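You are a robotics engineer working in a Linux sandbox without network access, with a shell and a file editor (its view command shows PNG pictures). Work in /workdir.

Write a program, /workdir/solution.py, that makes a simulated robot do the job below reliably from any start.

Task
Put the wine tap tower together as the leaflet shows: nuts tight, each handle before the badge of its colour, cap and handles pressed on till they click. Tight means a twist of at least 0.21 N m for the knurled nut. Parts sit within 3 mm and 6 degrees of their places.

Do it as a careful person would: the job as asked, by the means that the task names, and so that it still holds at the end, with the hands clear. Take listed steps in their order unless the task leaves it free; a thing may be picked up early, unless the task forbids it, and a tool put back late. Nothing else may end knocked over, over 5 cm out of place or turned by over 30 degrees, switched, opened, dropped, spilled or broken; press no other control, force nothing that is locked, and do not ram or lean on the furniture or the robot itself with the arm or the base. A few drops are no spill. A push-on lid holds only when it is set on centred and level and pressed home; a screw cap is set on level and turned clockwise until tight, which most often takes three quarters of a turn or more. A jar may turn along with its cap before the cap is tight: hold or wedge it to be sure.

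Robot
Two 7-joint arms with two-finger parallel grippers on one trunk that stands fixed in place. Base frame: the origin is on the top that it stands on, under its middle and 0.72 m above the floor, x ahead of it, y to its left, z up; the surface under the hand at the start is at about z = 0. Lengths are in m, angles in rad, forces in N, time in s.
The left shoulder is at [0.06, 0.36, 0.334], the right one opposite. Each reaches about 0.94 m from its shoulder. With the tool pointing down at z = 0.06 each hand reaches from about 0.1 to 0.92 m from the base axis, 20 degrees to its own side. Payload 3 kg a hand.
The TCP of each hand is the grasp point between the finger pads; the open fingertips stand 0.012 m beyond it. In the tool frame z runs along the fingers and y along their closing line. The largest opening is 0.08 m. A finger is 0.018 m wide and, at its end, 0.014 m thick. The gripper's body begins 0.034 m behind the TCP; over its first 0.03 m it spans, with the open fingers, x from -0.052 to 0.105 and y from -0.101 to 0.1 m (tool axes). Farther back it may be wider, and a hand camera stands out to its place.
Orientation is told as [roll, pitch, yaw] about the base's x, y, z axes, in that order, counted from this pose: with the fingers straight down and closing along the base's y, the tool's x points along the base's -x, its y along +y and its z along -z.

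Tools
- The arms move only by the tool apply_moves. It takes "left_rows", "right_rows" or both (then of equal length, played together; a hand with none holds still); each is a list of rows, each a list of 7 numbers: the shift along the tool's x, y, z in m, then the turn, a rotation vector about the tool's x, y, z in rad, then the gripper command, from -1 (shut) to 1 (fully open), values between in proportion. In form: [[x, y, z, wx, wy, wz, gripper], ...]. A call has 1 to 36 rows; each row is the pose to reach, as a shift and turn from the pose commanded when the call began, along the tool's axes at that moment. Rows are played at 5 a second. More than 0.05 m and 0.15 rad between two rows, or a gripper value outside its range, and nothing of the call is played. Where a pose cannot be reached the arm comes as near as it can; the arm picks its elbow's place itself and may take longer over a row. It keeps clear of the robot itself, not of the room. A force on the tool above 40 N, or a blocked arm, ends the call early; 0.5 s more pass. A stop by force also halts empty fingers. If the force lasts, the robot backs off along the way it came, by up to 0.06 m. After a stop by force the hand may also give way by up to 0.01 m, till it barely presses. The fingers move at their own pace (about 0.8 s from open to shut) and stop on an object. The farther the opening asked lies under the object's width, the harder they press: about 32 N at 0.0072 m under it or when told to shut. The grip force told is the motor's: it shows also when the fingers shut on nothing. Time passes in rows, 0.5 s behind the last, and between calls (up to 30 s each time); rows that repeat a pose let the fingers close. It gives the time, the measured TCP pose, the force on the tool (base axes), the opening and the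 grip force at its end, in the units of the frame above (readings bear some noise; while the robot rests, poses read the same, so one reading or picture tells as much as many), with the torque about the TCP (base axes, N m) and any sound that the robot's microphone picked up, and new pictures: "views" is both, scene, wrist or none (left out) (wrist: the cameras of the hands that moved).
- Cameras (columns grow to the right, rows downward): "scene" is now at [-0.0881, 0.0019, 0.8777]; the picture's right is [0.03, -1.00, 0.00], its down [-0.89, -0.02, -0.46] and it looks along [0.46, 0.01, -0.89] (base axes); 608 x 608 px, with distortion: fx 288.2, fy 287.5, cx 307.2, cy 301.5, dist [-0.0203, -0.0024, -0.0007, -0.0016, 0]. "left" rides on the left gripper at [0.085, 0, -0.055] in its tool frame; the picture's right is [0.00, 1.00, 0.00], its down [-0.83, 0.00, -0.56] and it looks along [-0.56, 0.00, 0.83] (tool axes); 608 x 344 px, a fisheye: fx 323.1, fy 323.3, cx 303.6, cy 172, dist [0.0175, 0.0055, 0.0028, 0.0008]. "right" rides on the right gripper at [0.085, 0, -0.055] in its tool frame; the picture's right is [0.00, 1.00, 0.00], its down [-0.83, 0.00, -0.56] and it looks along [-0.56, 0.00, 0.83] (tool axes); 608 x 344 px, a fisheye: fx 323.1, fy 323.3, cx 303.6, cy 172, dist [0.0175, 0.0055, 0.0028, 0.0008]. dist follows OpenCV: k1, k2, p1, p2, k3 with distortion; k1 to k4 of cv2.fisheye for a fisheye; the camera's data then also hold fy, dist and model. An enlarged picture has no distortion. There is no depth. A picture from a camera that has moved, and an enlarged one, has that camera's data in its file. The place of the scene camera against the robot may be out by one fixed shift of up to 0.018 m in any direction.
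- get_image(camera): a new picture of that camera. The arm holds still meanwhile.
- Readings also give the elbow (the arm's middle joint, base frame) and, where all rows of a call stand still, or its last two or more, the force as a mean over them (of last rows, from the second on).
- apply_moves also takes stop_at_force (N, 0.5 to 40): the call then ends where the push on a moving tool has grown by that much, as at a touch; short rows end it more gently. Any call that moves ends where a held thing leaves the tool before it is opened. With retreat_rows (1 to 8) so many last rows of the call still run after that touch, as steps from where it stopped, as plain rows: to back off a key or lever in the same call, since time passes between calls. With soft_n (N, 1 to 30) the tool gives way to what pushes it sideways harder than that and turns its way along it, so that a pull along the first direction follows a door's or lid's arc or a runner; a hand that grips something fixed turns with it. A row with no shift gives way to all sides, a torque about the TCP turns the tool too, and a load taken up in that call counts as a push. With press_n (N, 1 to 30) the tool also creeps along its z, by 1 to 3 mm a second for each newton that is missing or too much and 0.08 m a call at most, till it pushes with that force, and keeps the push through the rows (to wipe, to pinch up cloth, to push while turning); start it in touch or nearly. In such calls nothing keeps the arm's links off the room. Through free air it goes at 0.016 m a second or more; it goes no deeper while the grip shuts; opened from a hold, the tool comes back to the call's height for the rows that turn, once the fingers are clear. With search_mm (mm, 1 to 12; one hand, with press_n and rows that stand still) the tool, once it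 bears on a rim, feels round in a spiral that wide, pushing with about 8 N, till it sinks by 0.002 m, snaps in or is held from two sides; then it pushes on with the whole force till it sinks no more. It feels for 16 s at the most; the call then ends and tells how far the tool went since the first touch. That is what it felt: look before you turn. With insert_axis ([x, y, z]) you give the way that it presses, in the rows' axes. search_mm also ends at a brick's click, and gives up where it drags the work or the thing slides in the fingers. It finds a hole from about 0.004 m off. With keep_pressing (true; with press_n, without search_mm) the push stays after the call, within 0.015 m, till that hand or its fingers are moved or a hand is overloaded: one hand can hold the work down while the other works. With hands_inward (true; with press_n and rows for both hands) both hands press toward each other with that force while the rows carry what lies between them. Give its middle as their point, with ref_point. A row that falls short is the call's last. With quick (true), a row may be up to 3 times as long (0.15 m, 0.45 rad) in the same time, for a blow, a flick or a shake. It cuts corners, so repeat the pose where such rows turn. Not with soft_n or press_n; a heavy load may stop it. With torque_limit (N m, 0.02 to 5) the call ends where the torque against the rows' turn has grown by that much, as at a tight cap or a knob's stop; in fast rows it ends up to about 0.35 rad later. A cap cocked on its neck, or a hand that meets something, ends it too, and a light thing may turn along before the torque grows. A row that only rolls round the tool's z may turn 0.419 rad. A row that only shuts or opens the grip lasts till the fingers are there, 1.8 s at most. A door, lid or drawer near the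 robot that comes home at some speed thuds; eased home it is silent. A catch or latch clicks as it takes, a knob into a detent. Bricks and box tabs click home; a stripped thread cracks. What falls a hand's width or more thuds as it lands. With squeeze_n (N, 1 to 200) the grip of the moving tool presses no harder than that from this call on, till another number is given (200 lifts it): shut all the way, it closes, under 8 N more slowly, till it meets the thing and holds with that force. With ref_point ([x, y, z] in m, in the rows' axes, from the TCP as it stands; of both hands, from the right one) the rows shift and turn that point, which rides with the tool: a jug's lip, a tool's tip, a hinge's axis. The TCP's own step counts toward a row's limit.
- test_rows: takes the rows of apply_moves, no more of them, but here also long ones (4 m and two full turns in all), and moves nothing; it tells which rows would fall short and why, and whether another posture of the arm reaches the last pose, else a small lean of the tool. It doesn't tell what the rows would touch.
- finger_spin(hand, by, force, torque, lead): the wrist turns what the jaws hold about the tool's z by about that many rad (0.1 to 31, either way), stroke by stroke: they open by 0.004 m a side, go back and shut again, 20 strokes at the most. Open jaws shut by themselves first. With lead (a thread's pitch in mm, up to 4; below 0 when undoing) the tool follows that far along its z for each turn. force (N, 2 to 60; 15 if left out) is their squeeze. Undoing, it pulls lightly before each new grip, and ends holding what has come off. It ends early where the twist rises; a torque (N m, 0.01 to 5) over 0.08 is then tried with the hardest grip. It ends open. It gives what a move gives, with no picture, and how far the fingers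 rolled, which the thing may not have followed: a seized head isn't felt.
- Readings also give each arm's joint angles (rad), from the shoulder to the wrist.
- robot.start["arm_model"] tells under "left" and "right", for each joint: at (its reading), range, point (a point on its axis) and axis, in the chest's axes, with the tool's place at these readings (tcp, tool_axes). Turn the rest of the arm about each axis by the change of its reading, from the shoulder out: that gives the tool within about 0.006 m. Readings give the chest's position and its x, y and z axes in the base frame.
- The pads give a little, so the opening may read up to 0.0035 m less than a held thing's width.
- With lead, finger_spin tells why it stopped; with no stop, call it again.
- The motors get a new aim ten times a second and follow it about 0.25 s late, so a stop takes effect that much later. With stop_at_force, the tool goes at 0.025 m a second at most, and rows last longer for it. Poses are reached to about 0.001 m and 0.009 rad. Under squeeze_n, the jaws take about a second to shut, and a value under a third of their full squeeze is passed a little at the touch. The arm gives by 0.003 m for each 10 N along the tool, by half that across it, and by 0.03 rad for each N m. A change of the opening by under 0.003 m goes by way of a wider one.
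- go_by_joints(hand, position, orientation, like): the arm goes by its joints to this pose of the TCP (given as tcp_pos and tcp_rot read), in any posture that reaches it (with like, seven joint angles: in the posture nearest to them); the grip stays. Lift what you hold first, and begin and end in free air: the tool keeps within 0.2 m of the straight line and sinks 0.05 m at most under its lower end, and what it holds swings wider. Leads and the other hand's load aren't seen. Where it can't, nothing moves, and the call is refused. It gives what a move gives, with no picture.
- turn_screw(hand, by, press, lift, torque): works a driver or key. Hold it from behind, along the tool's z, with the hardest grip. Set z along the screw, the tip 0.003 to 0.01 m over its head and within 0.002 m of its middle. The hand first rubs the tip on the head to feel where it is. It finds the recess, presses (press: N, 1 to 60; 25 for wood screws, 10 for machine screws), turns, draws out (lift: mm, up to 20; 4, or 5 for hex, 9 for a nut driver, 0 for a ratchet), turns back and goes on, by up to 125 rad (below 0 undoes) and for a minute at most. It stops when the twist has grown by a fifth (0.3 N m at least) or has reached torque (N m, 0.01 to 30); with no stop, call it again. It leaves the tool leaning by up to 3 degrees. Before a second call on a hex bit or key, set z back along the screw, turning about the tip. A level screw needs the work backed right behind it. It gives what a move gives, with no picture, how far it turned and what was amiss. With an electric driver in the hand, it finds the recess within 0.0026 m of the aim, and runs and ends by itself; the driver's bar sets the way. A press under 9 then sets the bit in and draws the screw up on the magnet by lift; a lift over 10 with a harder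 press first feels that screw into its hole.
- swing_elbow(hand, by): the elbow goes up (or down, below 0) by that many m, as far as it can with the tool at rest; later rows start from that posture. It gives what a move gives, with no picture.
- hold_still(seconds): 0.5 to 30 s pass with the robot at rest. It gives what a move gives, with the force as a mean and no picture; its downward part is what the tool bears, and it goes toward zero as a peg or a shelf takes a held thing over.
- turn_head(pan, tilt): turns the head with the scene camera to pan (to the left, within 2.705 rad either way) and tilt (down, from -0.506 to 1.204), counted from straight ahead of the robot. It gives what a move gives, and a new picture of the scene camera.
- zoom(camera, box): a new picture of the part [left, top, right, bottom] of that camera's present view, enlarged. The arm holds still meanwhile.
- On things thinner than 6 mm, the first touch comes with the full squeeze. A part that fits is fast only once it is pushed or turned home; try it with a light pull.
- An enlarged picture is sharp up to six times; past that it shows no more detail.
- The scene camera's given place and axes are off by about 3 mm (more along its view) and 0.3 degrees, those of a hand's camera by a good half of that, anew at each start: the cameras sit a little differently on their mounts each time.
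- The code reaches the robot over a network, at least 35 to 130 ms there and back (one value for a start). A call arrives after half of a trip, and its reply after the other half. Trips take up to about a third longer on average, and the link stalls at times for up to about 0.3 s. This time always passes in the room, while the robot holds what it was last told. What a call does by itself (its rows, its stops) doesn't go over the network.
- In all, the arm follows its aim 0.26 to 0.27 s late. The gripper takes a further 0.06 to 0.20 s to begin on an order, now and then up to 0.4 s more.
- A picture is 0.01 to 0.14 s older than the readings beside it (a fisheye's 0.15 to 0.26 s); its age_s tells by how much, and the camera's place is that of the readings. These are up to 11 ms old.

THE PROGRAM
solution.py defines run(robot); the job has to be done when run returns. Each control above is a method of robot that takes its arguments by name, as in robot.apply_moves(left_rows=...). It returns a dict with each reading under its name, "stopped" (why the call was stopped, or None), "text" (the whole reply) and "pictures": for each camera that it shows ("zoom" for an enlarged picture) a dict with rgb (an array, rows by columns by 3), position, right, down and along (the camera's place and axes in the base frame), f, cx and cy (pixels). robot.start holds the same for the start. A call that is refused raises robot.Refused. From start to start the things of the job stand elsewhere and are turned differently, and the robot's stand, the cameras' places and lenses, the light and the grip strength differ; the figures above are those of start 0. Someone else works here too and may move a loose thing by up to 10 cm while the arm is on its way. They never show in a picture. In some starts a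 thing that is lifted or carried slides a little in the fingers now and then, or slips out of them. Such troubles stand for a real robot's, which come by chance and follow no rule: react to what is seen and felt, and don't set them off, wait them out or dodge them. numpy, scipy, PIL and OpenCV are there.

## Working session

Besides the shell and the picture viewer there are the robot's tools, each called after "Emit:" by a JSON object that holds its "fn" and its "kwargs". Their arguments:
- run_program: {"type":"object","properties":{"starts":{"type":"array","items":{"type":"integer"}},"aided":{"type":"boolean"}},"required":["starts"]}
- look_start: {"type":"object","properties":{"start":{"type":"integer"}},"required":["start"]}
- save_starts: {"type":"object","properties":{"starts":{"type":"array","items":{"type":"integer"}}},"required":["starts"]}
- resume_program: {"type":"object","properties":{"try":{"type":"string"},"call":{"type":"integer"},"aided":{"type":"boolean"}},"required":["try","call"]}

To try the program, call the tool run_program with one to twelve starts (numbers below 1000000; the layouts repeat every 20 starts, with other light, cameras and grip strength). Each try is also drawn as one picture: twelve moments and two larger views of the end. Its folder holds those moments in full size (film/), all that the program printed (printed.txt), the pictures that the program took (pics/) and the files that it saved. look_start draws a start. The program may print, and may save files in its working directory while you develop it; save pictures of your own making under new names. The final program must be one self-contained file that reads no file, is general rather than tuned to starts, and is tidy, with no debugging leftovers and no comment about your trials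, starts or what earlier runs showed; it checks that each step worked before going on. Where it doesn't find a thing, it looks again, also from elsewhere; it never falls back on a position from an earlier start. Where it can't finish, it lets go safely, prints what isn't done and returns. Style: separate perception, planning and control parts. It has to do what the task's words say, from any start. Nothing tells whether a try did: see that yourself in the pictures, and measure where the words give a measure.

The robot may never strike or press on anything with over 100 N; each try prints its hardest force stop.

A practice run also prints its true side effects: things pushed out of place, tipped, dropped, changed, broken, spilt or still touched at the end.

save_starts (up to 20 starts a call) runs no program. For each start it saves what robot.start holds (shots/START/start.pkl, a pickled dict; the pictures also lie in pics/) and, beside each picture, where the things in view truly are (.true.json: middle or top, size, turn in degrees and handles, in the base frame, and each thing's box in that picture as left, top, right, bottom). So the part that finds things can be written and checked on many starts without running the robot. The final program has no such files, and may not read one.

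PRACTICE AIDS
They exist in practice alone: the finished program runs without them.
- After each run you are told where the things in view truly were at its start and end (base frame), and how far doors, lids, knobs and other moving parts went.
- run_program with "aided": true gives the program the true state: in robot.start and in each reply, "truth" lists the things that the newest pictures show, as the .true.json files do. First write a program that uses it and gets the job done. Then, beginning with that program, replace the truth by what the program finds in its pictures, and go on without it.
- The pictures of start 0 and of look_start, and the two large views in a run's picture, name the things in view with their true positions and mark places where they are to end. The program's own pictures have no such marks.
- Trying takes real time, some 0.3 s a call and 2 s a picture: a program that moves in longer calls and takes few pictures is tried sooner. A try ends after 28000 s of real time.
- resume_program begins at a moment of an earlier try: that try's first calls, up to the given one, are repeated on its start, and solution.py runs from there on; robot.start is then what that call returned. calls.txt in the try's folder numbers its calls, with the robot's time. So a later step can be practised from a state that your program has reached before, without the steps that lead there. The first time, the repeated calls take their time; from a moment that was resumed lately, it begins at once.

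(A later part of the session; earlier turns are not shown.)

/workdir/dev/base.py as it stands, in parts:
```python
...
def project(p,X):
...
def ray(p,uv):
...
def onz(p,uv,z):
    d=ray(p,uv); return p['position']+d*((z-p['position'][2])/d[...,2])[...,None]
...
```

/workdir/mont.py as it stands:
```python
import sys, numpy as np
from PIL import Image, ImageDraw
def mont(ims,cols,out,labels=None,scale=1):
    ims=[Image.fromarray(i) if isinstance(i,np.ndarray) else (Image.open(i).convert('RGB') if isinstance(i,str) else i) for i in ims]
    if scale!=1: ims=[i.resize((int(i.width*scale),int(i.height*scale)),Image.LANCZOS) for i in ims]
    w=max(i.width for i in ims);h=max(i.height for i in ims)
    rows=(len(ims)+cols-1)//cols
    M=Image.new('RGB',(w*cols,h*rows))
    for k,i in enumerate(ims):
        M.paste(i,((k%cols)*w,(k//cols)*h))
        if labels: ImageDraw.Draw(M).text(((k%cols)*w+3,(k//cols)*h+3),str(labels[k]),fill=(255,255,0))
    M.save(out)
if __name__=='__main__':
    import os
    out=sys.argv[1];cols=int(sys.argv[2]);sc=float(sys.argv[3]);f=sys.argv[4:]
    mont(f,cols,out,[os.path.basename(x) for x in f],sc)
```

```bash
cd /workdir; ls; ls dev runs; cat dev/base.py; cat dev/ring.py; cat dev/kin.py
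```

```text
dev
mont.py
pics
runs
shots
solution.py
start0
dev:
base.py
e1.py
e10.py
e11.py
e2.py
e3.py
e4.py
e5.py
e6.py
e7.py
e8.py
e9.py
kin.py
mk.sh
ring.py

runs:
002_start0
003_start5
004_start5
005_start5
006_start5
007_start5
008_start5
009_start5
010_start5
011_start5
012_start5
013_start5
014_start5
015_start5
016_start5
import math, pickle, time
import numpy as np, cv2
from scipy.spatial.transform import Rotation as Rot
DOWN = np.diag([-1.0, 1.0, -1.0])
def orient(roll=0.0, pitch=0.0, yaw=0.0):
    return Rot.from_euler('xyz', [roll, pitch, yaw]).as_matrix() @ DOWN
def gcmd(w): return float(np.clip(w/0.04-1,-1,1))
class Bot:
    def __init__(s, robot):
        s.r=robot; s.st=dict(robot.start); s.n=0; s.pics=[]
        s.grip={h:gcmd(s.st[h+'_width']) for h in('left','right')}
        for h in s.grip:
            if s.st[h+'_grasp_force']>3: s.grip[h]=-1
    def up(s,res):
        s.st.update(res); return res
    def pos(s,h): return np.array(s.st[h+'_tcp_pos'])
    def R(s,h): return orient(*s.st[h+'_tcp_rot'])
    def show(s,h,tag=''):
        st=s.st
        print(f"{tag:14s} t={st['clock']:.1f} p={st[h+'_tcp_pos']} r={st[h+'_tcp_rot']} F={st[h+'_contact_force']} T={st[h+'_wrist_torque']} w={st[h+'_width']} g={st[h+'_grasp_force']} stop={st['stopped']}")
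    def rows(s,h,p=None,R=None,w=None,step=0.04,astep=0.12,hold=0):
        p0,R0=s.pos(h),s.R(h)
        p=p0 if p is None else np.array(p,float); R=R0 if R is None else R
        if w is not None: s.grip[h]=gcmd(w)
        d=R0.T@(p-p0); rv=Rot.from_matrix(R0.T@R).as_rotvec()
        n=max(1,math.ceil(np.linalg.norm(d)/step),math.ceil(np.linalg.norm(rv)/astep))
        rows=[[*map(float,d*k/n),*map(float,rv*k/n),s.grip[h]] for k in range(1,n+1)]
        return rows+[rows[-1]]*hold
    def go(s,h,p=None,R=None,w=None,step=0.04,astep=0.12,hold=0,**kw):
        rows=s.rows(h,p,R,w,step,astep,hold)
        while len(rows)>36:
            s.up(s.r.apply_moves(**{h+'_rows':rows[:30]},views='none',**kw))
            if s.st['stopped']: return s.st
            rows=s.rows(h,p,R,w,step,astep,hold)
        return s.up(s.r.apply_moves(**{h+'_rows':rows},views='none',**kw))
    def pic(s,cam,name=None,box=None):
        res=s.r.get_image(camera=cam) if box is None else s.r.zoom(camera=cam,box=[int(b) for b in box])
        p=res['pictures'][cam if box is None else 'zoom']
        if name:
            q=dict(p); q['st']={k:v for k,v in s.st.items() if k not in('pictures','arm_model')}; q['truth']=res.get('truth')
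            pickle.dump(q,open(name+'.pkl','wb')); cv2.imwrite(name+'.png',p['rgb'][...,::-1])
        return p
def project(p,X):
    X=np.asarray(X,float); d=X-p['position']
    x,y,z=d@p['right'],d@p['down'],d@p['along']
    m=p.get('model'); fy=p.get('fy',p['f'])
    if m=='fisheye':
        r=np.hypot(x,y)+1e-12; t=np.arctan2(r,z); k=p['dist']
        td=t*(1+k[0]*t**2+k[1]*t**4+k[2]*t**6+k[3]*t**8)
        a,b=x/r*td,y/r*td
    else:
        a,b=x/z,y/z
        if m:
            k1,k2,p1,p2,k3=p['dist']; r2=a*a+b*b; g=1+k1*r2+k2*r2**2+k3*r2**3
            a,b=a*g+2*p1*a*b+p2*(r2+2*a*a),b*g+p1*(r2+2*b*b)+2*p2*a*b
    return np.stack([p['cx']+p['f']*a,p['cy']+fy*b],-1)
def ray(p,uv):
    uv=np.asarray(uv,float); a=(uv[...,0]-p['cx'])/p['f']; b=(uv[...,1]-p['cy'])/p.get('fy',p['f'])
    m=p.get('model')
    if m=='fisheye':
        td=np.hypot(a,b)+1e-12; t=td.copy(); k=p['dist']
        for _ in range(10): t=td/(1+k[0]*t**2+k[1]*t**4+k[2]*t**6+k[3]*t**8)
        x,y,z=a/td*np.sin(t),b/td*np.sin(t),np.cos(t)
    else:
        x,y=a,b
        if m:
            k1,k2,p1,p2,k3=p['dist']
            for _ in range(10):
                r2=x*x+y*y; g=1+k1*r2+k2*r2**2+k3*r2**3
                x,y=(a-2*p1*x*y-p2*(r2+2*x*x))/g,(b-p1*(r2+2*y*y)-2*p2*x*y)/g
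        z=np.ones_like(x)
    d=x[...,None]*p['right']+y[...,None]*p['down']+z[...,None]*p['along']
    return d/np.linalg.norm(d,axis=-1,keepdims=True)
def onz(p,uv,z):
    d=ray(p,uv); return p['position']+d*((z-p['position'][2])/d[...,2])[...,None]
def tri(obs):
    A=np.zeros((3,3));b=np.zeros(3)
    for p,uv in obs:
        d=ray(p,uv);M=np.eye(3)-np.outer(d,d);A+=M;b+=M@p['position']
    X=np.linalg.solve(A,b)
    return X,[float(np.linalg.norm(project(p,X)-uv)) for p,uv in obs]
def q(b,h,tag=''):
    st=b.st
    print(tag,st[h+'_tcp_pos'],st[h+'_tcp_rot'],'F',st[h+'_contact_force'],'T',st[h+'_wrist_torque'][2],'w',st[h+'_width'],st[h+'_grasp_force'],[l[:150] if not l.startswith('stopped in row') else l[:70] for l in st['text'].split('\n') if not l.startswith(('left_','right_','chest','head','clock','left joints','right joints'))])
def test(b,h,pts,R=None):
    p0,R0=b.pos(h),b.R(h)
    rows=[[*map(float,R0.T@(np.array(p)-p0)),*map(float,Rot.from_matrix(R0.T@(R0 if R is None else R)).as_rotvec()),1.0] for p in pts]
    print('TEST',pts,b.r.test_rows(**{h+'_rows':rows})['text'])
def zoomat(b,cam,X,half,name):
    p=b.pic(cam); u,v=project(p,X)
    H,W=p['rgb'].shape[:2]
    u=np.clip(u,half,W-half); v=np.clip(v,half,H-half)
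    return b.pic(cam,name,[u-half,v-half,u+half,v+half])
def tilt(yaw=0,pitch=0): return orient(0,0,yaw)@Rot.from_rotvec([0,pitch,0]).as_matrix()
def settle(b,h,p,R,tol=0.0004,n=8,w=None):
    p=np.array(p,float)
    b.go(h,p,R,w=w,hold=1)
    for i in range(n):
        e=p-b.pos(h)
        if np.hypot(*e[:2])<tol and abs(e[2])<0.001: break
        b.go(h,p,R)
    return i
def rel(b,h,d,n=1,hold=0,w=None,**kw):
    if w is not None: b.grip[h]=gcmd(w)
    d=b.R(h).T@np.array(d,float)
    rows=[[*map(float,d*k/n),0,0,0,b.grip[h]] for k in range(1,n+1)]
    return b.up(b.r.apply_moves(**{h+'_rows':rows+[rows[-1]]*hold},views='none',**kw))
def grip(b,h,w,**kw): return rel(b,h,[0,0,0],w=w,**kw)
from scipy.optimize import least_squares
from scipy import ndimage as ndi
def sample(p,X):
    uv=project(p,X).astype(np.float32)
    return cv2.remap(p['rgb'].astype(np.float32),uv[...,0],uv[...,1],cv2.INTER_LINEAR,borderMode=cv2.BORDER_REPLICATE)
def rectify(p,c,half,res):
    g=np.arange(-half,half+res/2,res)
    X=np.asarray(c)+np.stack([*np.meshgrid(g,g,indexing='ij'),np.zeros((len(g),)*2)],-1)
    return sample(p,X),g
def ring_search(p,c,radii,reach,res=0.0002,scales=(0.96,0.98,1,1.02,1.04)):
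    R=max(radii)*1.06
    im,g=rectify(p,c,R+reach,res)
    im=cv2.GaussianBlur(np.log(im+12),(0,0),1.0)
    gx=np.gradient(im,axis=0);gy=np.gradient(im,axis=1)
    xx,yy,xy=(gx*gx).sum(-1),(gy*gy).sum(-1),(gx*gy).sum(-1)
    n=xx+yy+0.03**2
    A,B=((xx-yy)/n).astype(np.float32),(2*xy/n).astype(np.float32)
    k=np.arange(-int(R/res),int(R/res)+1)*res
    U,V=np.meshgrid(k,k,indexing='ij');r=np.hypot(U,V);a=np.arctan2(V,U)
    best=(-1,)
    for s in scales:
        w=sum(np.exp(-0.5*((r-s*q)/res)**2)/q for q in radii);w/=w.sum()
        S=cv2.filter2D(A,-1,(w*np.cos(2*a)).astype(np.float32))+cv2.filter2D(B,-1,(w*np.sin(2*a)).astype(np.float32))
        m=np.abs(g)<=reach; S=S[np.ix_(m,m)]
        i,j=np.unravel_index(S.argmax(),S.shape)
        if S[i,j]>best[0]: best=(S[i,j],np.asarray(c)+[g[m][i],g[m][j],0],s)
    return best
def edges(p,c,r,band=0.0005,n=90):
    a=np.linspace(0,2*np.pi,n,endpoint=False);u=np.stack([np.cos(a),np.sin(a),0*a],-1)
    d=np.linspace(-band*1.5,band*1.5,31)
    im=sample(p,c+u[:,None]*(r+d)[None,:,None])
    im=(im/255)**1.0
    G=np.linalg.norm(ndi.gaussian_filter1d(im,1.5,axis=1,order=1),axis=-1)
    k=G[:,5:-5].argmax(1)+5; i=np.arange(n)
    y0,y1,y2=G[i,k-1],G[i,k],G[i,k+1]
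    off=np.clip(0.5*(y0-y2)/(y0-2*y1+y2-1e-12),-1,1)
    ok=(y1>=y0)&(y1>=y2)&(y1>0.003)
    return project(p,c+u*(r+d[k]+off*(d[1]-d[0]))[:,None])[ok]
import numpy as np
from scipy.spatial.transform import Rotation as Rot
def axrot(a,t):
    K=np.array([[0,-a[2],a[1]],[a[2],0,-a[0]],[-a[1],a[0],0]])
    return np.eye(3)+np.sin(t)*K+(1-np.cos(t))*K@K
class Kin:
    def __init__(s,m,chest=(0,0,0.334)):
        s.at=np.array(m['at']);s.rng=np.array(m['range']);s.pt=np.array(m['point'])+chest
        s.ax=np.array(m['axis']);s.ax/=np.linalg.norm(s.ax,axis=1)[:,None]
        s.tcp=np.array(m['tcp'])+chest;s.R=np.array(m['tool_axes']).T
    def fk(s,q):
        R=np.eye(3);t=np.zeros(3);P=[];A=[]
        for i in range(7):
            P.append(R@s.pt[i]+t);A.append(R@s.ax[i])
            r=axrot(s.ax[i],q[i]-s.at[i]); t=t+R@(s.pt[i]-r@s.pt[i]); R=R@r
        return R@s.tcp+t,R@s.R,np.array(P),np.array(A)
    def ik(s,p,R,q0,it=80,margin=0.0):
        q=np.array(q0,float)
        for _ in range(it):
            x,Rx,P,A=s.fk(q)
            e=np.r_[p-x,0.3*Rot.from_matrix(R@Rx.T).as_rotvec()]
            if np.linalg.norm(e)<1e-5: break
            J=np.vstack([np.cross(A,x-P).T,0.3*A.T])
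            free=np.ones(7,bool)
            for _ in range(3):
                Jf=J*free
                dq=Jf.T@np.linalg.solve(Jf@Jf.T+1e-4*np.eye(6),e)
                bad=((q<=s.rng[:,0]+margin+1e-9)&(dq<0))|((q>=s.rng[:,1]-margin-1e-9)&(dq>0))
                if not bad.any():break
                free&=~bad
            q=np.clip(q+dq*min(1,0.3/(abs(dq).max()+1e-9)),s.rng[:,0]+margin,s.rng[:,1]-margin)
        return q,np.linalg.norm(e)
```

View /workdir/start0/pics/000_scene.png

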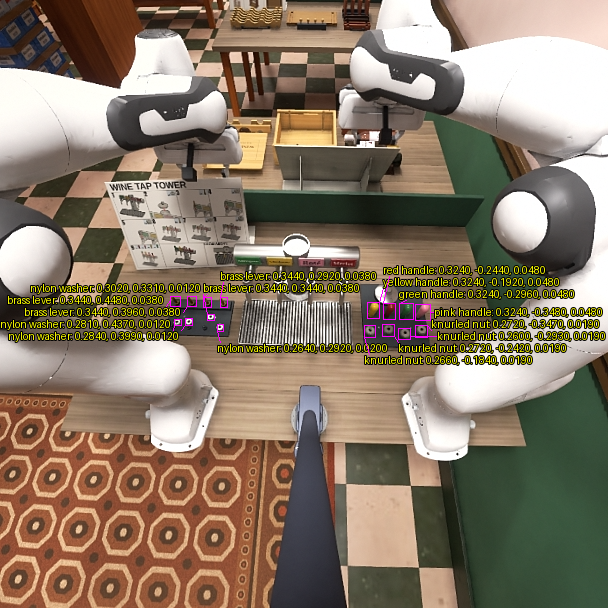

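```bash
cd /workdir; cat dev/e11.py; cat dev/e10.py; ls runs/016_start5 runs/016_start5/pics | head -50; tail -30 runs/016_start5/printed.txt; python3 mont.py /tmp/m.png 2 1 runs/016_start5/n1.png runs/016_start5/n2.png
```

```text
def run(robot):
    b=Bot(robot);h='left'
    T=np.array([0.334,0.182,0.205])
    rel(b,h,[0,0,0.001])
    grip(b,h,0.046)
    rel(b,h,[0,0,0.05],4)
    b.go(h,T+[0,0,0.07],tilt(-1.6,0))
    R=tilt()
    b.go(h,T+[0,0,0.07],R,hold=2)
    zoomat(b,h,T+[0,0,0.02],70,'n1')
    settle(b,h,T+[0,0,0.03],R,w=0.042)
    settle(b,h,T+[0,0,0.015],R); q(b,h)
    print(b.st['text'])
    for by in (1.0,3.0,31):
        r=b.up(robot.finger_spin(hand=h,by=by,force=15,lead=2.0,torque=0.3)); q(b,h,'spin'); print({k:v for k,v in r.items() if not k.startswith(('left_','right_','chest','head','truth','pictures','text'))})
        print([t for t in r['truth'] if 'nut' in t['name'] and t['centre'][2]>0.1])
    b.grip[h]=gcmd(0.044)
    rel(b,h,[0,0,0.05],4)
    b.go(h,T+[0,0,0.07],R,hold=2)
    zoomat(b,h,T+[0,0,0.02],70,'n2')
def run(robot):
    b=Bot(robot);h='left'
    T=np.array([0.334,0.182,0.205])
    ax=lambda:(b.R(h).T@[0,0,-1]).tolist()
    b.go(h,b.pos(h),hold=2)
    zoomat(b,h,b.pos(h)-[0,0,0.009],70,'w1')
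    rel(b,h,[0,0,-0.05],20,stop_at_force=3); q(b,h,'touch')
    if b.pos(h)[2]>0.24:
        rel(b,h,[0,0,0],hold=3,press_n=4,search_mm=3,insert_axis=ax()); q(b,h,'search'); print(b.st['text'].split('\n')[-1])
        zoomat(b,h,b.pos(h)-[0,0,0.009],70,'w2')
        rel(b,h,[0,0,-0.04],16,stop_at_force=3); q(b,h,'touch')
    if b.pos(h)[2]>0.225: return
    grip(b,h,0.036)
    rel(b,h,[0,0,0.07],4)
    b.go(h,[0.32,0.1,0.34],tilt(-1.6,0.2),w=0.044)
    R=tilt(-np.pi,0.2)
    b.go(h,[0.27,-0.05,0.33],R);q(b,h)
    b.go(h,[0.27,-0.27,0.33],R);q(b,h)
    b.go(h,[0.26,-0.33,0.12],R);q(b,h)
    N=np.array([0.257,-0.358,0.03])
    settle(b,h,N+[0,0,0.03],R); q(b,h)
    b.pic('scene','sc')
    b.go(h,N+[0,0,0.003],R,step=0.005,stop_at_force=3); q(b,h)
    settle(b,h,N+[0,0,0.003],R); q(b,h)
    grip(b,h,0);q(b,h,'grip')
    if b.st[h+'_width']<0.02: return
    G=b.pos(h)-N
    b.go(h,[0.26,-0.33,0.12],R);q(b,h)
    b.go(h,[0.27,-0.27,0.33],R);q(b,h)
    b.go(h,[0.30,0.18,0.33],R)
    zoomat(b,h,b.pos(h)-G,100,'g1')
    settle(b,h,T+[G[0],0,0.036+0.022+0.004+G[2]],R); q(b,h)
    zoomat(b,h,b.pos(h)-G,100,'g2')
    rel(b,h,[0,0,-0.06],24,stop_at_force=3); q(b,h,'touch')
    print('nut top z',b.pos(h)[2]-G[2])
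    if b.pos(h)[2]-G[2]>0.24:
        rel(b,h,[0,0,0],hold=3,press_n=4,search_mm=3,insert_axis=ax()); q(b,h,'search'); print(b.st['text'].split('\n')[-1])
        rel(b,h,[0,0,-0.04],16,stop_at_force=3); q(b,h,'touch')
        print('nut top z',b.pos(h)[2]-G[2])
    zoomat(b,h,b.pos(h)-G,110,'g3')
    for f in (4,8):
        rel(b,h,[0,0,0],hold=4,press_n=f,insert_axis=ax()); q(b,h,f'press{f}')
runs/016_start5:
calls.txt
film
film.png
n1.pkl
n1.png
n2.pkl
n2.png
pics
printed.txt
solution.py

runs/016_start5/pics:
122_left.json
122_left.png
123_zoom.json
123_zoom.png
152_left.json
152_left.png
153_zoom.json
153_zoom.png
clock: 150.4
left_tcp_pos: [0.3347, 0.1823, 0.2194]
left_tcp_rot: [0.004, 0.005, 0.002]
left_contact_force: [-0.2, -0.6, -0.5]
left_wrist_torque: [0.01, -0.01, 0.04]
left_width: 0.0416
left_grasp_force: 0.0
left_joint angles: [-1.925, 0.642, 2.416, 2.871, -0.55, 0.866, 0.979]
left_elbow: [0.0634, 0.5066, 0.6254]
right_tcp_pos: [0.403, -0.4788, 0.7175]
right_tcp_rot: [0.003, 0.005, 0.009]
right_contact_force: [-0.8, 0.0, 0.5]
right_wrist_torque: [0.04, -0.04, -0.03]
right_width: 0.0802
right_grasp_force: 0.0
right_joint angles: [-0.033, -0.307, -0.202, 1.339, -0.068, 2.108, -0.271]
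right_elbow: [0.0399, -0.3777, 0.662]
left joints allow a turn about the tool's z of: [5.061, -1.222]
chest position: [-0.0002, 0.0001, 0.334]
chest axes: [[1.0, 0.0, 0.0], [0.0, 1.0, 0.0], [0.0, 0.0, 1.0]]
head pan, tilt: [0.131, 1.089]
spin [0.3342, 0.1815, 0.2189] [0.002, 0.004, -1.0] F [0.2, 0.2, 0.3] T 0.01 w 0.0481 0.1 ['fingers rolled: 0.995', 'strokes: 1']
{'stopped': None, 'clock': 157.2, 'fingers rolled': 0.995, 'strokes': 1}
[{'name': 'knurled nut', 'centre': [0.334, 0.182, 0.212], 'size': [0.032, 0.032, 0.022], 'yaw': -133.0, 'tilt': 0, 'foot_top_z': [0.201, 0.223]}]
spin [0.3338, 0.1824, 0.2181] [-0.002, 0.002, 2.283] F [-0.4, 0.5, 0.0] T -0.03 w 0.0481 0.1 ['fingers rolled: 3.002', 'strokes: 2']
{'stopped': None, 'clock': 166.4, 'fingers rolled': 3.002, 'strokes': 2}
[{'name': 'knurled nut', 'centre': [0.334, 0.182, 0.211], 'size': [0.032, 0.032, 0.022], 'yaw': 56.0, 'tilt': 0, 'foot_top_z': [0.2, 0.222]}]
spin [0.3343, 0.1819, 0.2125] [0.0, -0.002, 2.752] F [-0.7, -0.4, -0.9] T 0.0 w 0.048 0.1 ['fingers rolled: 16.074', 'strokes: 7']
{'stopped': None, 'clock': 244.1, 'fingers rolled': 16.074, 'strokes': 7}
[{'name': 'knurled nut', 'centre': [0.334, 0.182, 0.206], 'size': [0.032, 0.032, 0.022], 'yaw': -87.0, 'tilt': 0, 'foot_top_z': [0.195, 0.217]}]
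```

View /tmp/m.png

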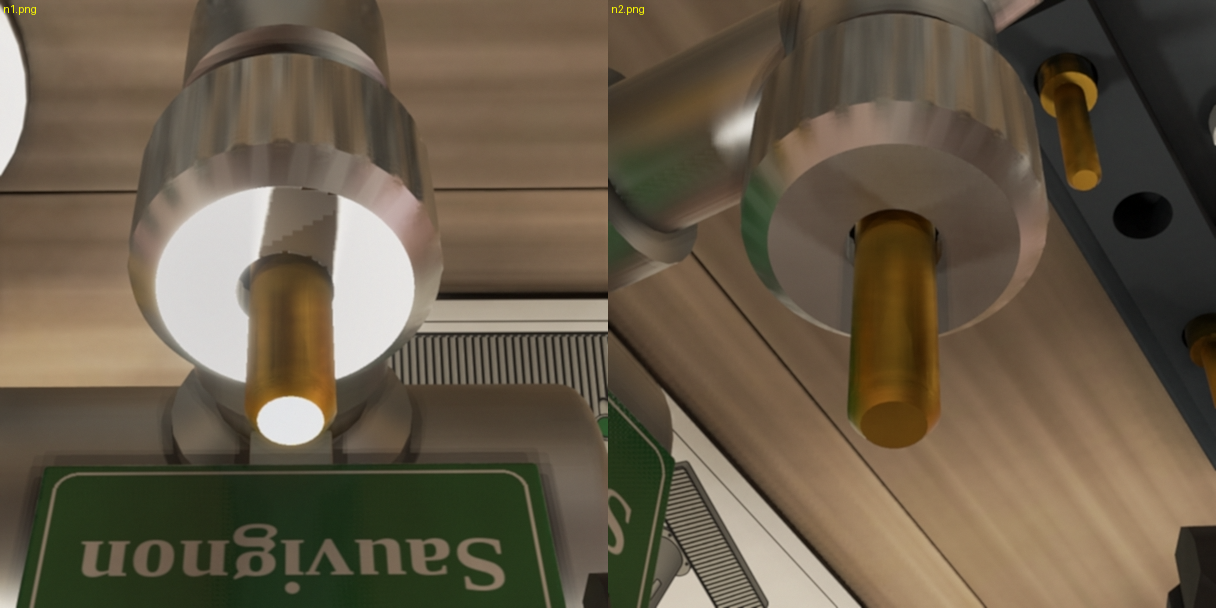

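```bash
cd /workdir; ls runs/002_start0 runs/003_start5 runs/004_start5 pics; cat runs/016_start5/calls.txt | tail -40
```

```text
pics:

runs/002_start0:
calls.txt
film
film.png
pics
printed.txt
solution.py

runs/003_start5:
a1.pkl
a1.png
a2.pkl
a2.png
a3.pkl
a3.png
a4.pkl
a4.png
a5.pkl
a5.png
a6.pkl
a6.png
calls.txt
film
film.png
pics
printed.txt
solution.py

runs/004_start5:
calls.txt
film
film.png
pics
printed.txt
solution.py
86 115.6 s apply_moves
87 115.7 s get_image
88 115.8 s zoom
89 120.3 s apply_moves
90 120.4 s get_image
91 120.5 s zoom
92 122.2 s apply_moves
93 123.8 s apply_moves
94 124.7 s apply_moves
95 126.1 s apply_moves
96 127.6 s apply_moves
97 130.8 s apply_moves
98 134.6 s apply_moves
99 134.7 s get_image
100 134.9 s zoom
101 136.0 s apply_moves
102 136.8 s apply_moves
103 137.7 s apply_moves
104 138.5 s apply_moves
105 139.3 s apply_moves
106 140.2 s apply_moves
107 141.0 s apply_moves
108 141.9 s apply_moves
109 142.7 s apply_moves
110 143.7 s apply_moves
111 144.6 s apply_moves
112 145.4 s apply_moves
113 146.3 s apply_moves
114 147.1 s apply_moves
115 147.9 s apply_moves
116 148.8 s apply_moves
117 149.6 s apply_moves
118 150.4 s apply_moves
119 157.2 s finger_spin
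120 166.4 s finger_spin
121 244.1 s finger_spin
122 245.5 s apply_moves
123 249.1 s apply_moves
124 249.3 s get_image
125 249.4 s zoom
```

```bash
cd /workdir; ls runs/002_start0/pics runs/004_start5/pics; python3 mont.py /tmp/m.png 3 0.8 runs/002_start0/pics/*zoom.png
```

```text
runs/002_start0/pics:
000_left.json
000_left.png
000_right.json
000_right.png
000_scene.json
000_scene.png
001_zoom.json
001_zoom.png
002_zoom.json
002_zoom.png
003_zoom.json
003_zoom.png
004_zoom.json
004_zoom.png
005_zoom.json
005_zoom.png
006_zoom.json
006_zoom.png
007_zoom.json
007_zoom.png
008_zoom.json
008_zoom.png

runs/004_start5/pics:
000_left.json
000_left.png
000_right.json
000_right.png
000_scene.json
000_scene.png
```

View /tmp/m.png

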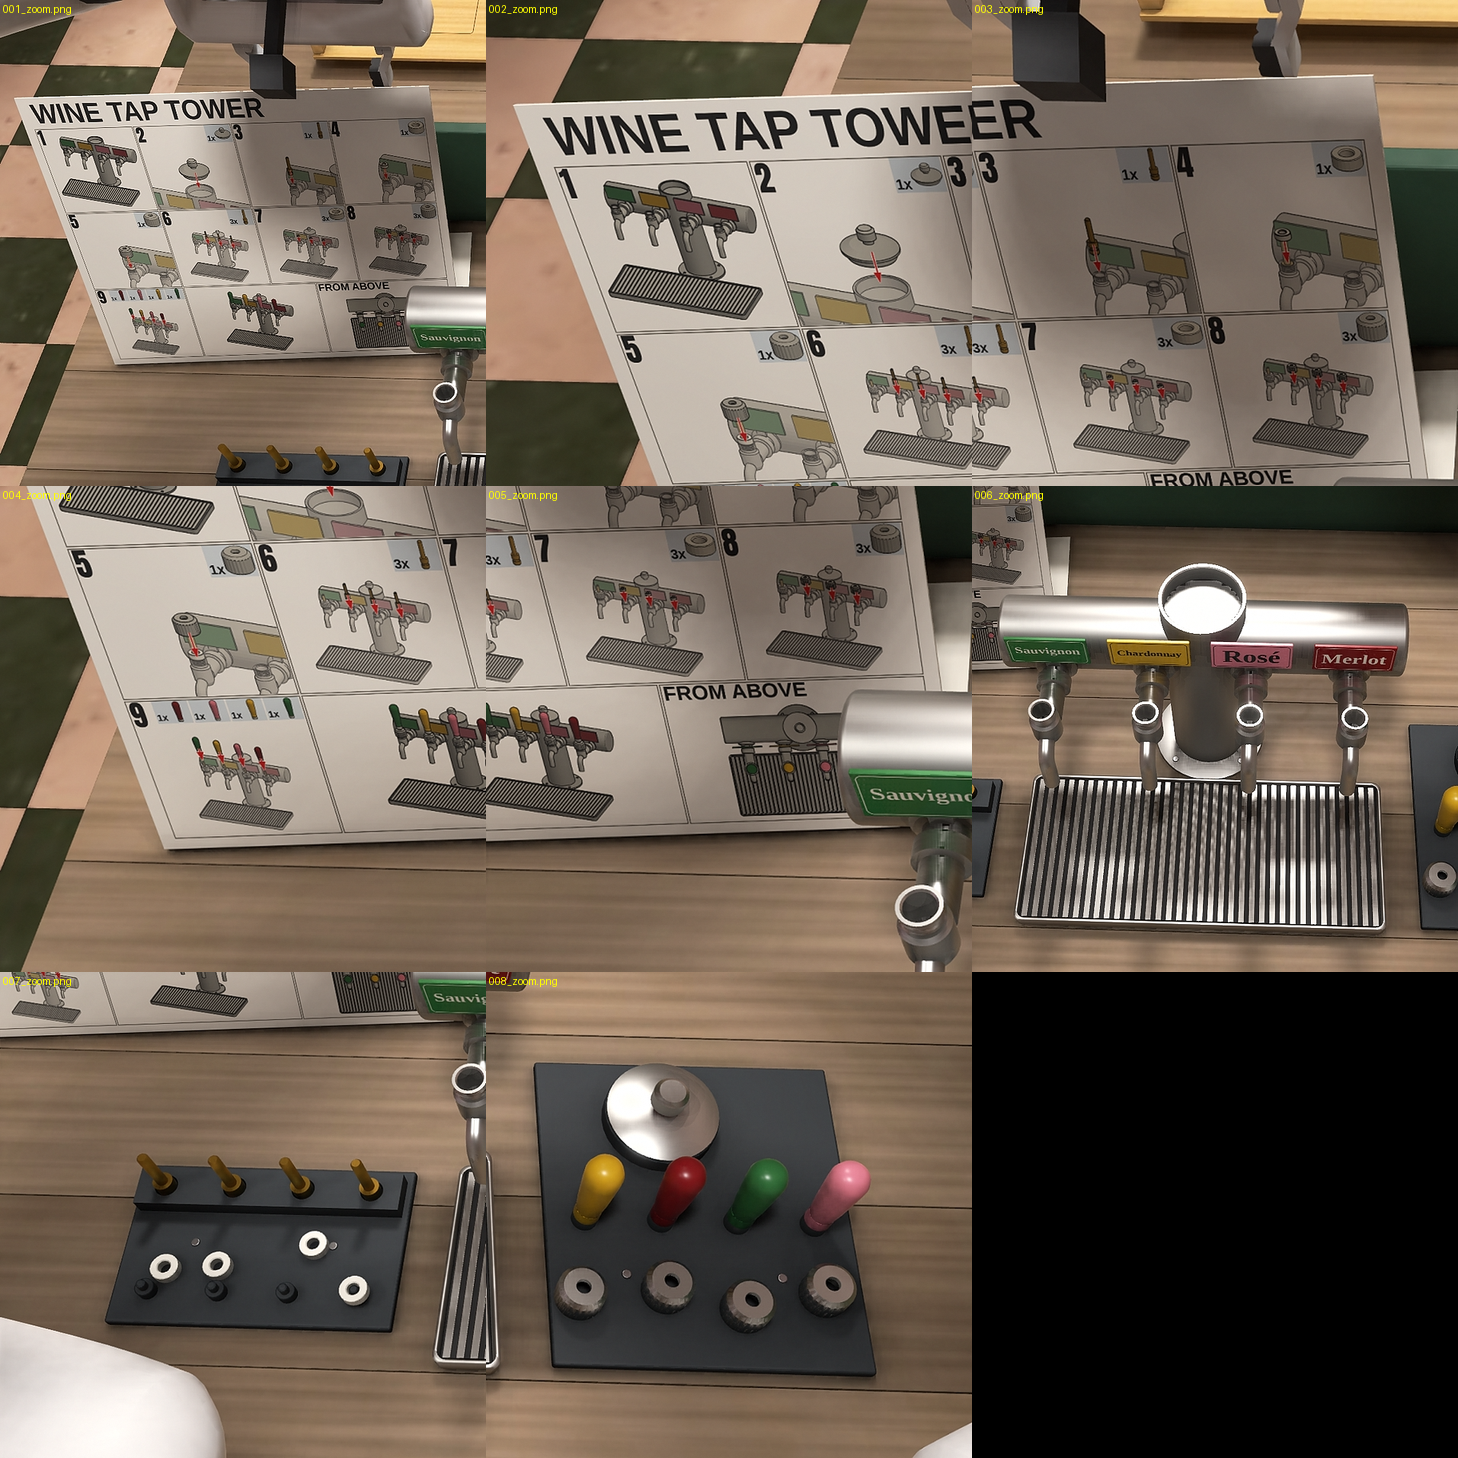

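```bash
cd /workdir; python3 - <<'E'
import json,glob,pickle,cv2,numpy as np
print(set(t['name'] for f in glob.glob('shots/*/pics/*.true.json') for t in (lambda j: j if isinstance(j,list) else j.get('things',j.get('truth',[])))(json.load(open(f)))))
from mont import mont
ims=[]
for s in range(20):
    st=pickle.load(open(f'shots/{s}/start.pkl','rb'))
    ims.append(np.ascontiguousarray(st['pictures']['scene']['rgb'][130:390,20:500,::-1]))
print(st.keys())
mont(ims,4,'/tmp/m.png',[str(i) for i in range(20)],0.85)
E
```

```text
{'red handle', 'knurled nut', 'brass lever', 'pink handle', 'green handle', 'nylon washer', 'yellow handle'}
dict_keys(['stopped', 'text', 'clock', 'left_tcp_pos', 'left_tcp_rot', 'left_contact_force', 'left_wrist_torque', 'left_width', 'left_grasp_force', 'left_joint angles', 'left_elbow', 'right_tcp_pos', 'right_tcp_rot', 'right_contact_force', 'right_wrist_torque', 'right_width', 'right_grasp_force', 'right_joint angles', 'right_elbow', 'chest position', 'chest axes', 'head pan, tilt', 'pictures', 'arm_model'])
```

View /tmp/m.png

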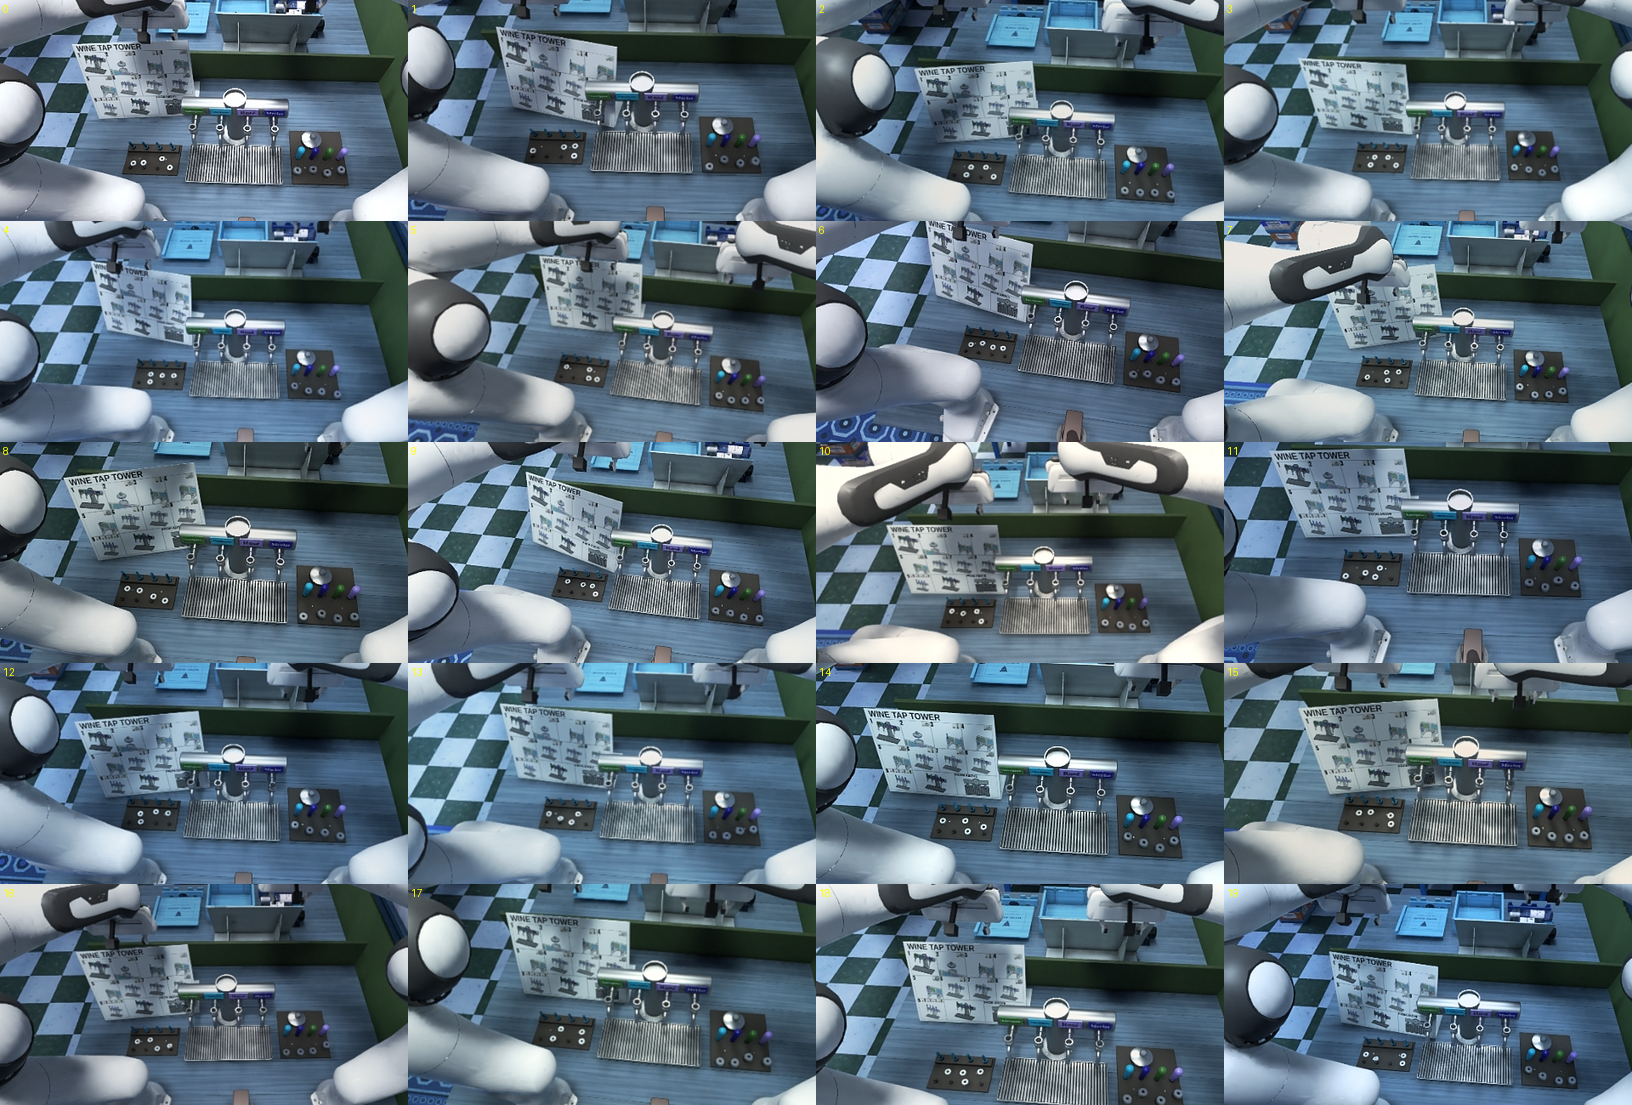

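```bash
cd /workdir; cat mont.py; python3 - <<'E'
import json,glob,pickle,cv2,numpy as np
exec(open('dev/base.py').read())
def load(f):
    p=json.load(open(f+'.json')); p={k:(np.array(v) if isinstance(v,list) else v) for k,v in p.items()}; p['rgb']=cv2.imread(f+'.png')[...,::-1]; return p
p=load('runs/002_start0/pics/001_zoom'); print({k:v for k,v in p.items() if k!='rgb'})
BL=onz(p,np.array([114,364])/0.8,0.003);BM=onz(p,np.array([410,354])/0.8,0.003)
e=(BM-BL);e/=np.linalg.norm(e)
d=ray(p,np.array([15,97])/0.8); t=((BL-p['position'])@e)/(d@e); TL=p['position']+t*d
d=ray(p,np.array([429,87])/0.8); TR=onz(p,np.array([429,87])/0.8,TL[2])
print(BL,BM,TL,TR,np.linalg.norm(TL-BL),np.linalg.norm(TR-TL))
from mont import mont
ims=[]
for s in (2,9,10,14,15,8):
    st=pickle.load(open(f'shots/{s}/start.pkl','rb'))
    p=st['pictures']['scene']
    g=np.arange(0.75,0.15,-0.001);k=np.arange(0.7,0.0,-0.001)
    X=np.stack([*np.meshgrid(g,k,indexing='ij'),np.zeros((len(g),len(k)))],-1)
    uv=project(p,X).astype(np.float32)
    im=cv2.remap(p['rgb'],uv[...,0],uv[...,1],cv2.INTER_CUBIC)
    for x in (0.3,0.4,0.5,0.6): cv2.line(im,(0,int((0.75-x)*1000)),(700,int((0.75-x)*1000)),(255,0,0),1)
    for y in (0.2,0.3,0.4,0.5): cv2.line(im,(int((0.7-y)*1000),0),(int((0.7-y)*1000),600),(255,0,0),1)
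    ims.append(im)
mont(ims,3,'/tmp/m.png',[str(i) for i in (2,9,10,14,15,8)],0.7)
E
```

```text
import sys, numpy as np
from PIL import Image, ImageDraw
def mont(ims,cols,out,labels=None,scale=1):
    ims=[Image.fromarray(i) if isinstance(i,np.ndarray) else (Image.open(i).convert('RGB') if isinstance(i,str) else i) for i in ims]
    if scale!=1: ims=[i.resize((int(i.width*scale),int(i.height*scale)),Image.LANCZOS) for i in ims]
    w=max(i.width for i in ims);h=max(i.height for i in ims)
    rows=(len(ims)+cols-1)//cols
    M=Image.new('RGB',(w*cols,h*rows))
    for k,i in enumerate(ims):
        M.paste(i,((k%cols)*w,(k//cols)*h))
        if labels: ImageDraw.Draw(M).text(((k%cols)*w+3,(k//cols)*h+3),str(labels[k]),fill=(255,255,0))
    M.save(out)
if __name__=='__main__':
    import os
    out=sys.argv[1];cols=int(sys.argv[2]);sc=float(sys.argv[3]);f=sys.argv[4:]
    mont(f,cols,out,[os.path.basename(x) for x in f],sc)
{'position': array([-0.0881,  0.0019,  0.8777]), 'right': array([ 0.0256, -0.9997,  0.    ]), 'down': array([-0.8874, -0.0227, -0.4604]), 'along': array([ 0.4603,  0.0118, -0.8877]), 'f': 1078.2, 'cx': 784.4, 'cy': 575.1, 'age_s': 0.051}
[0.48070126 0.63929121 0.003     ] [0.50442847 0.2825938  0.003     ] [0.63424608 0.64950488 0.26317976] [0.65999306 0.22653478 0.26317976] 0.30228105606576505 0.42375300832441265
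```

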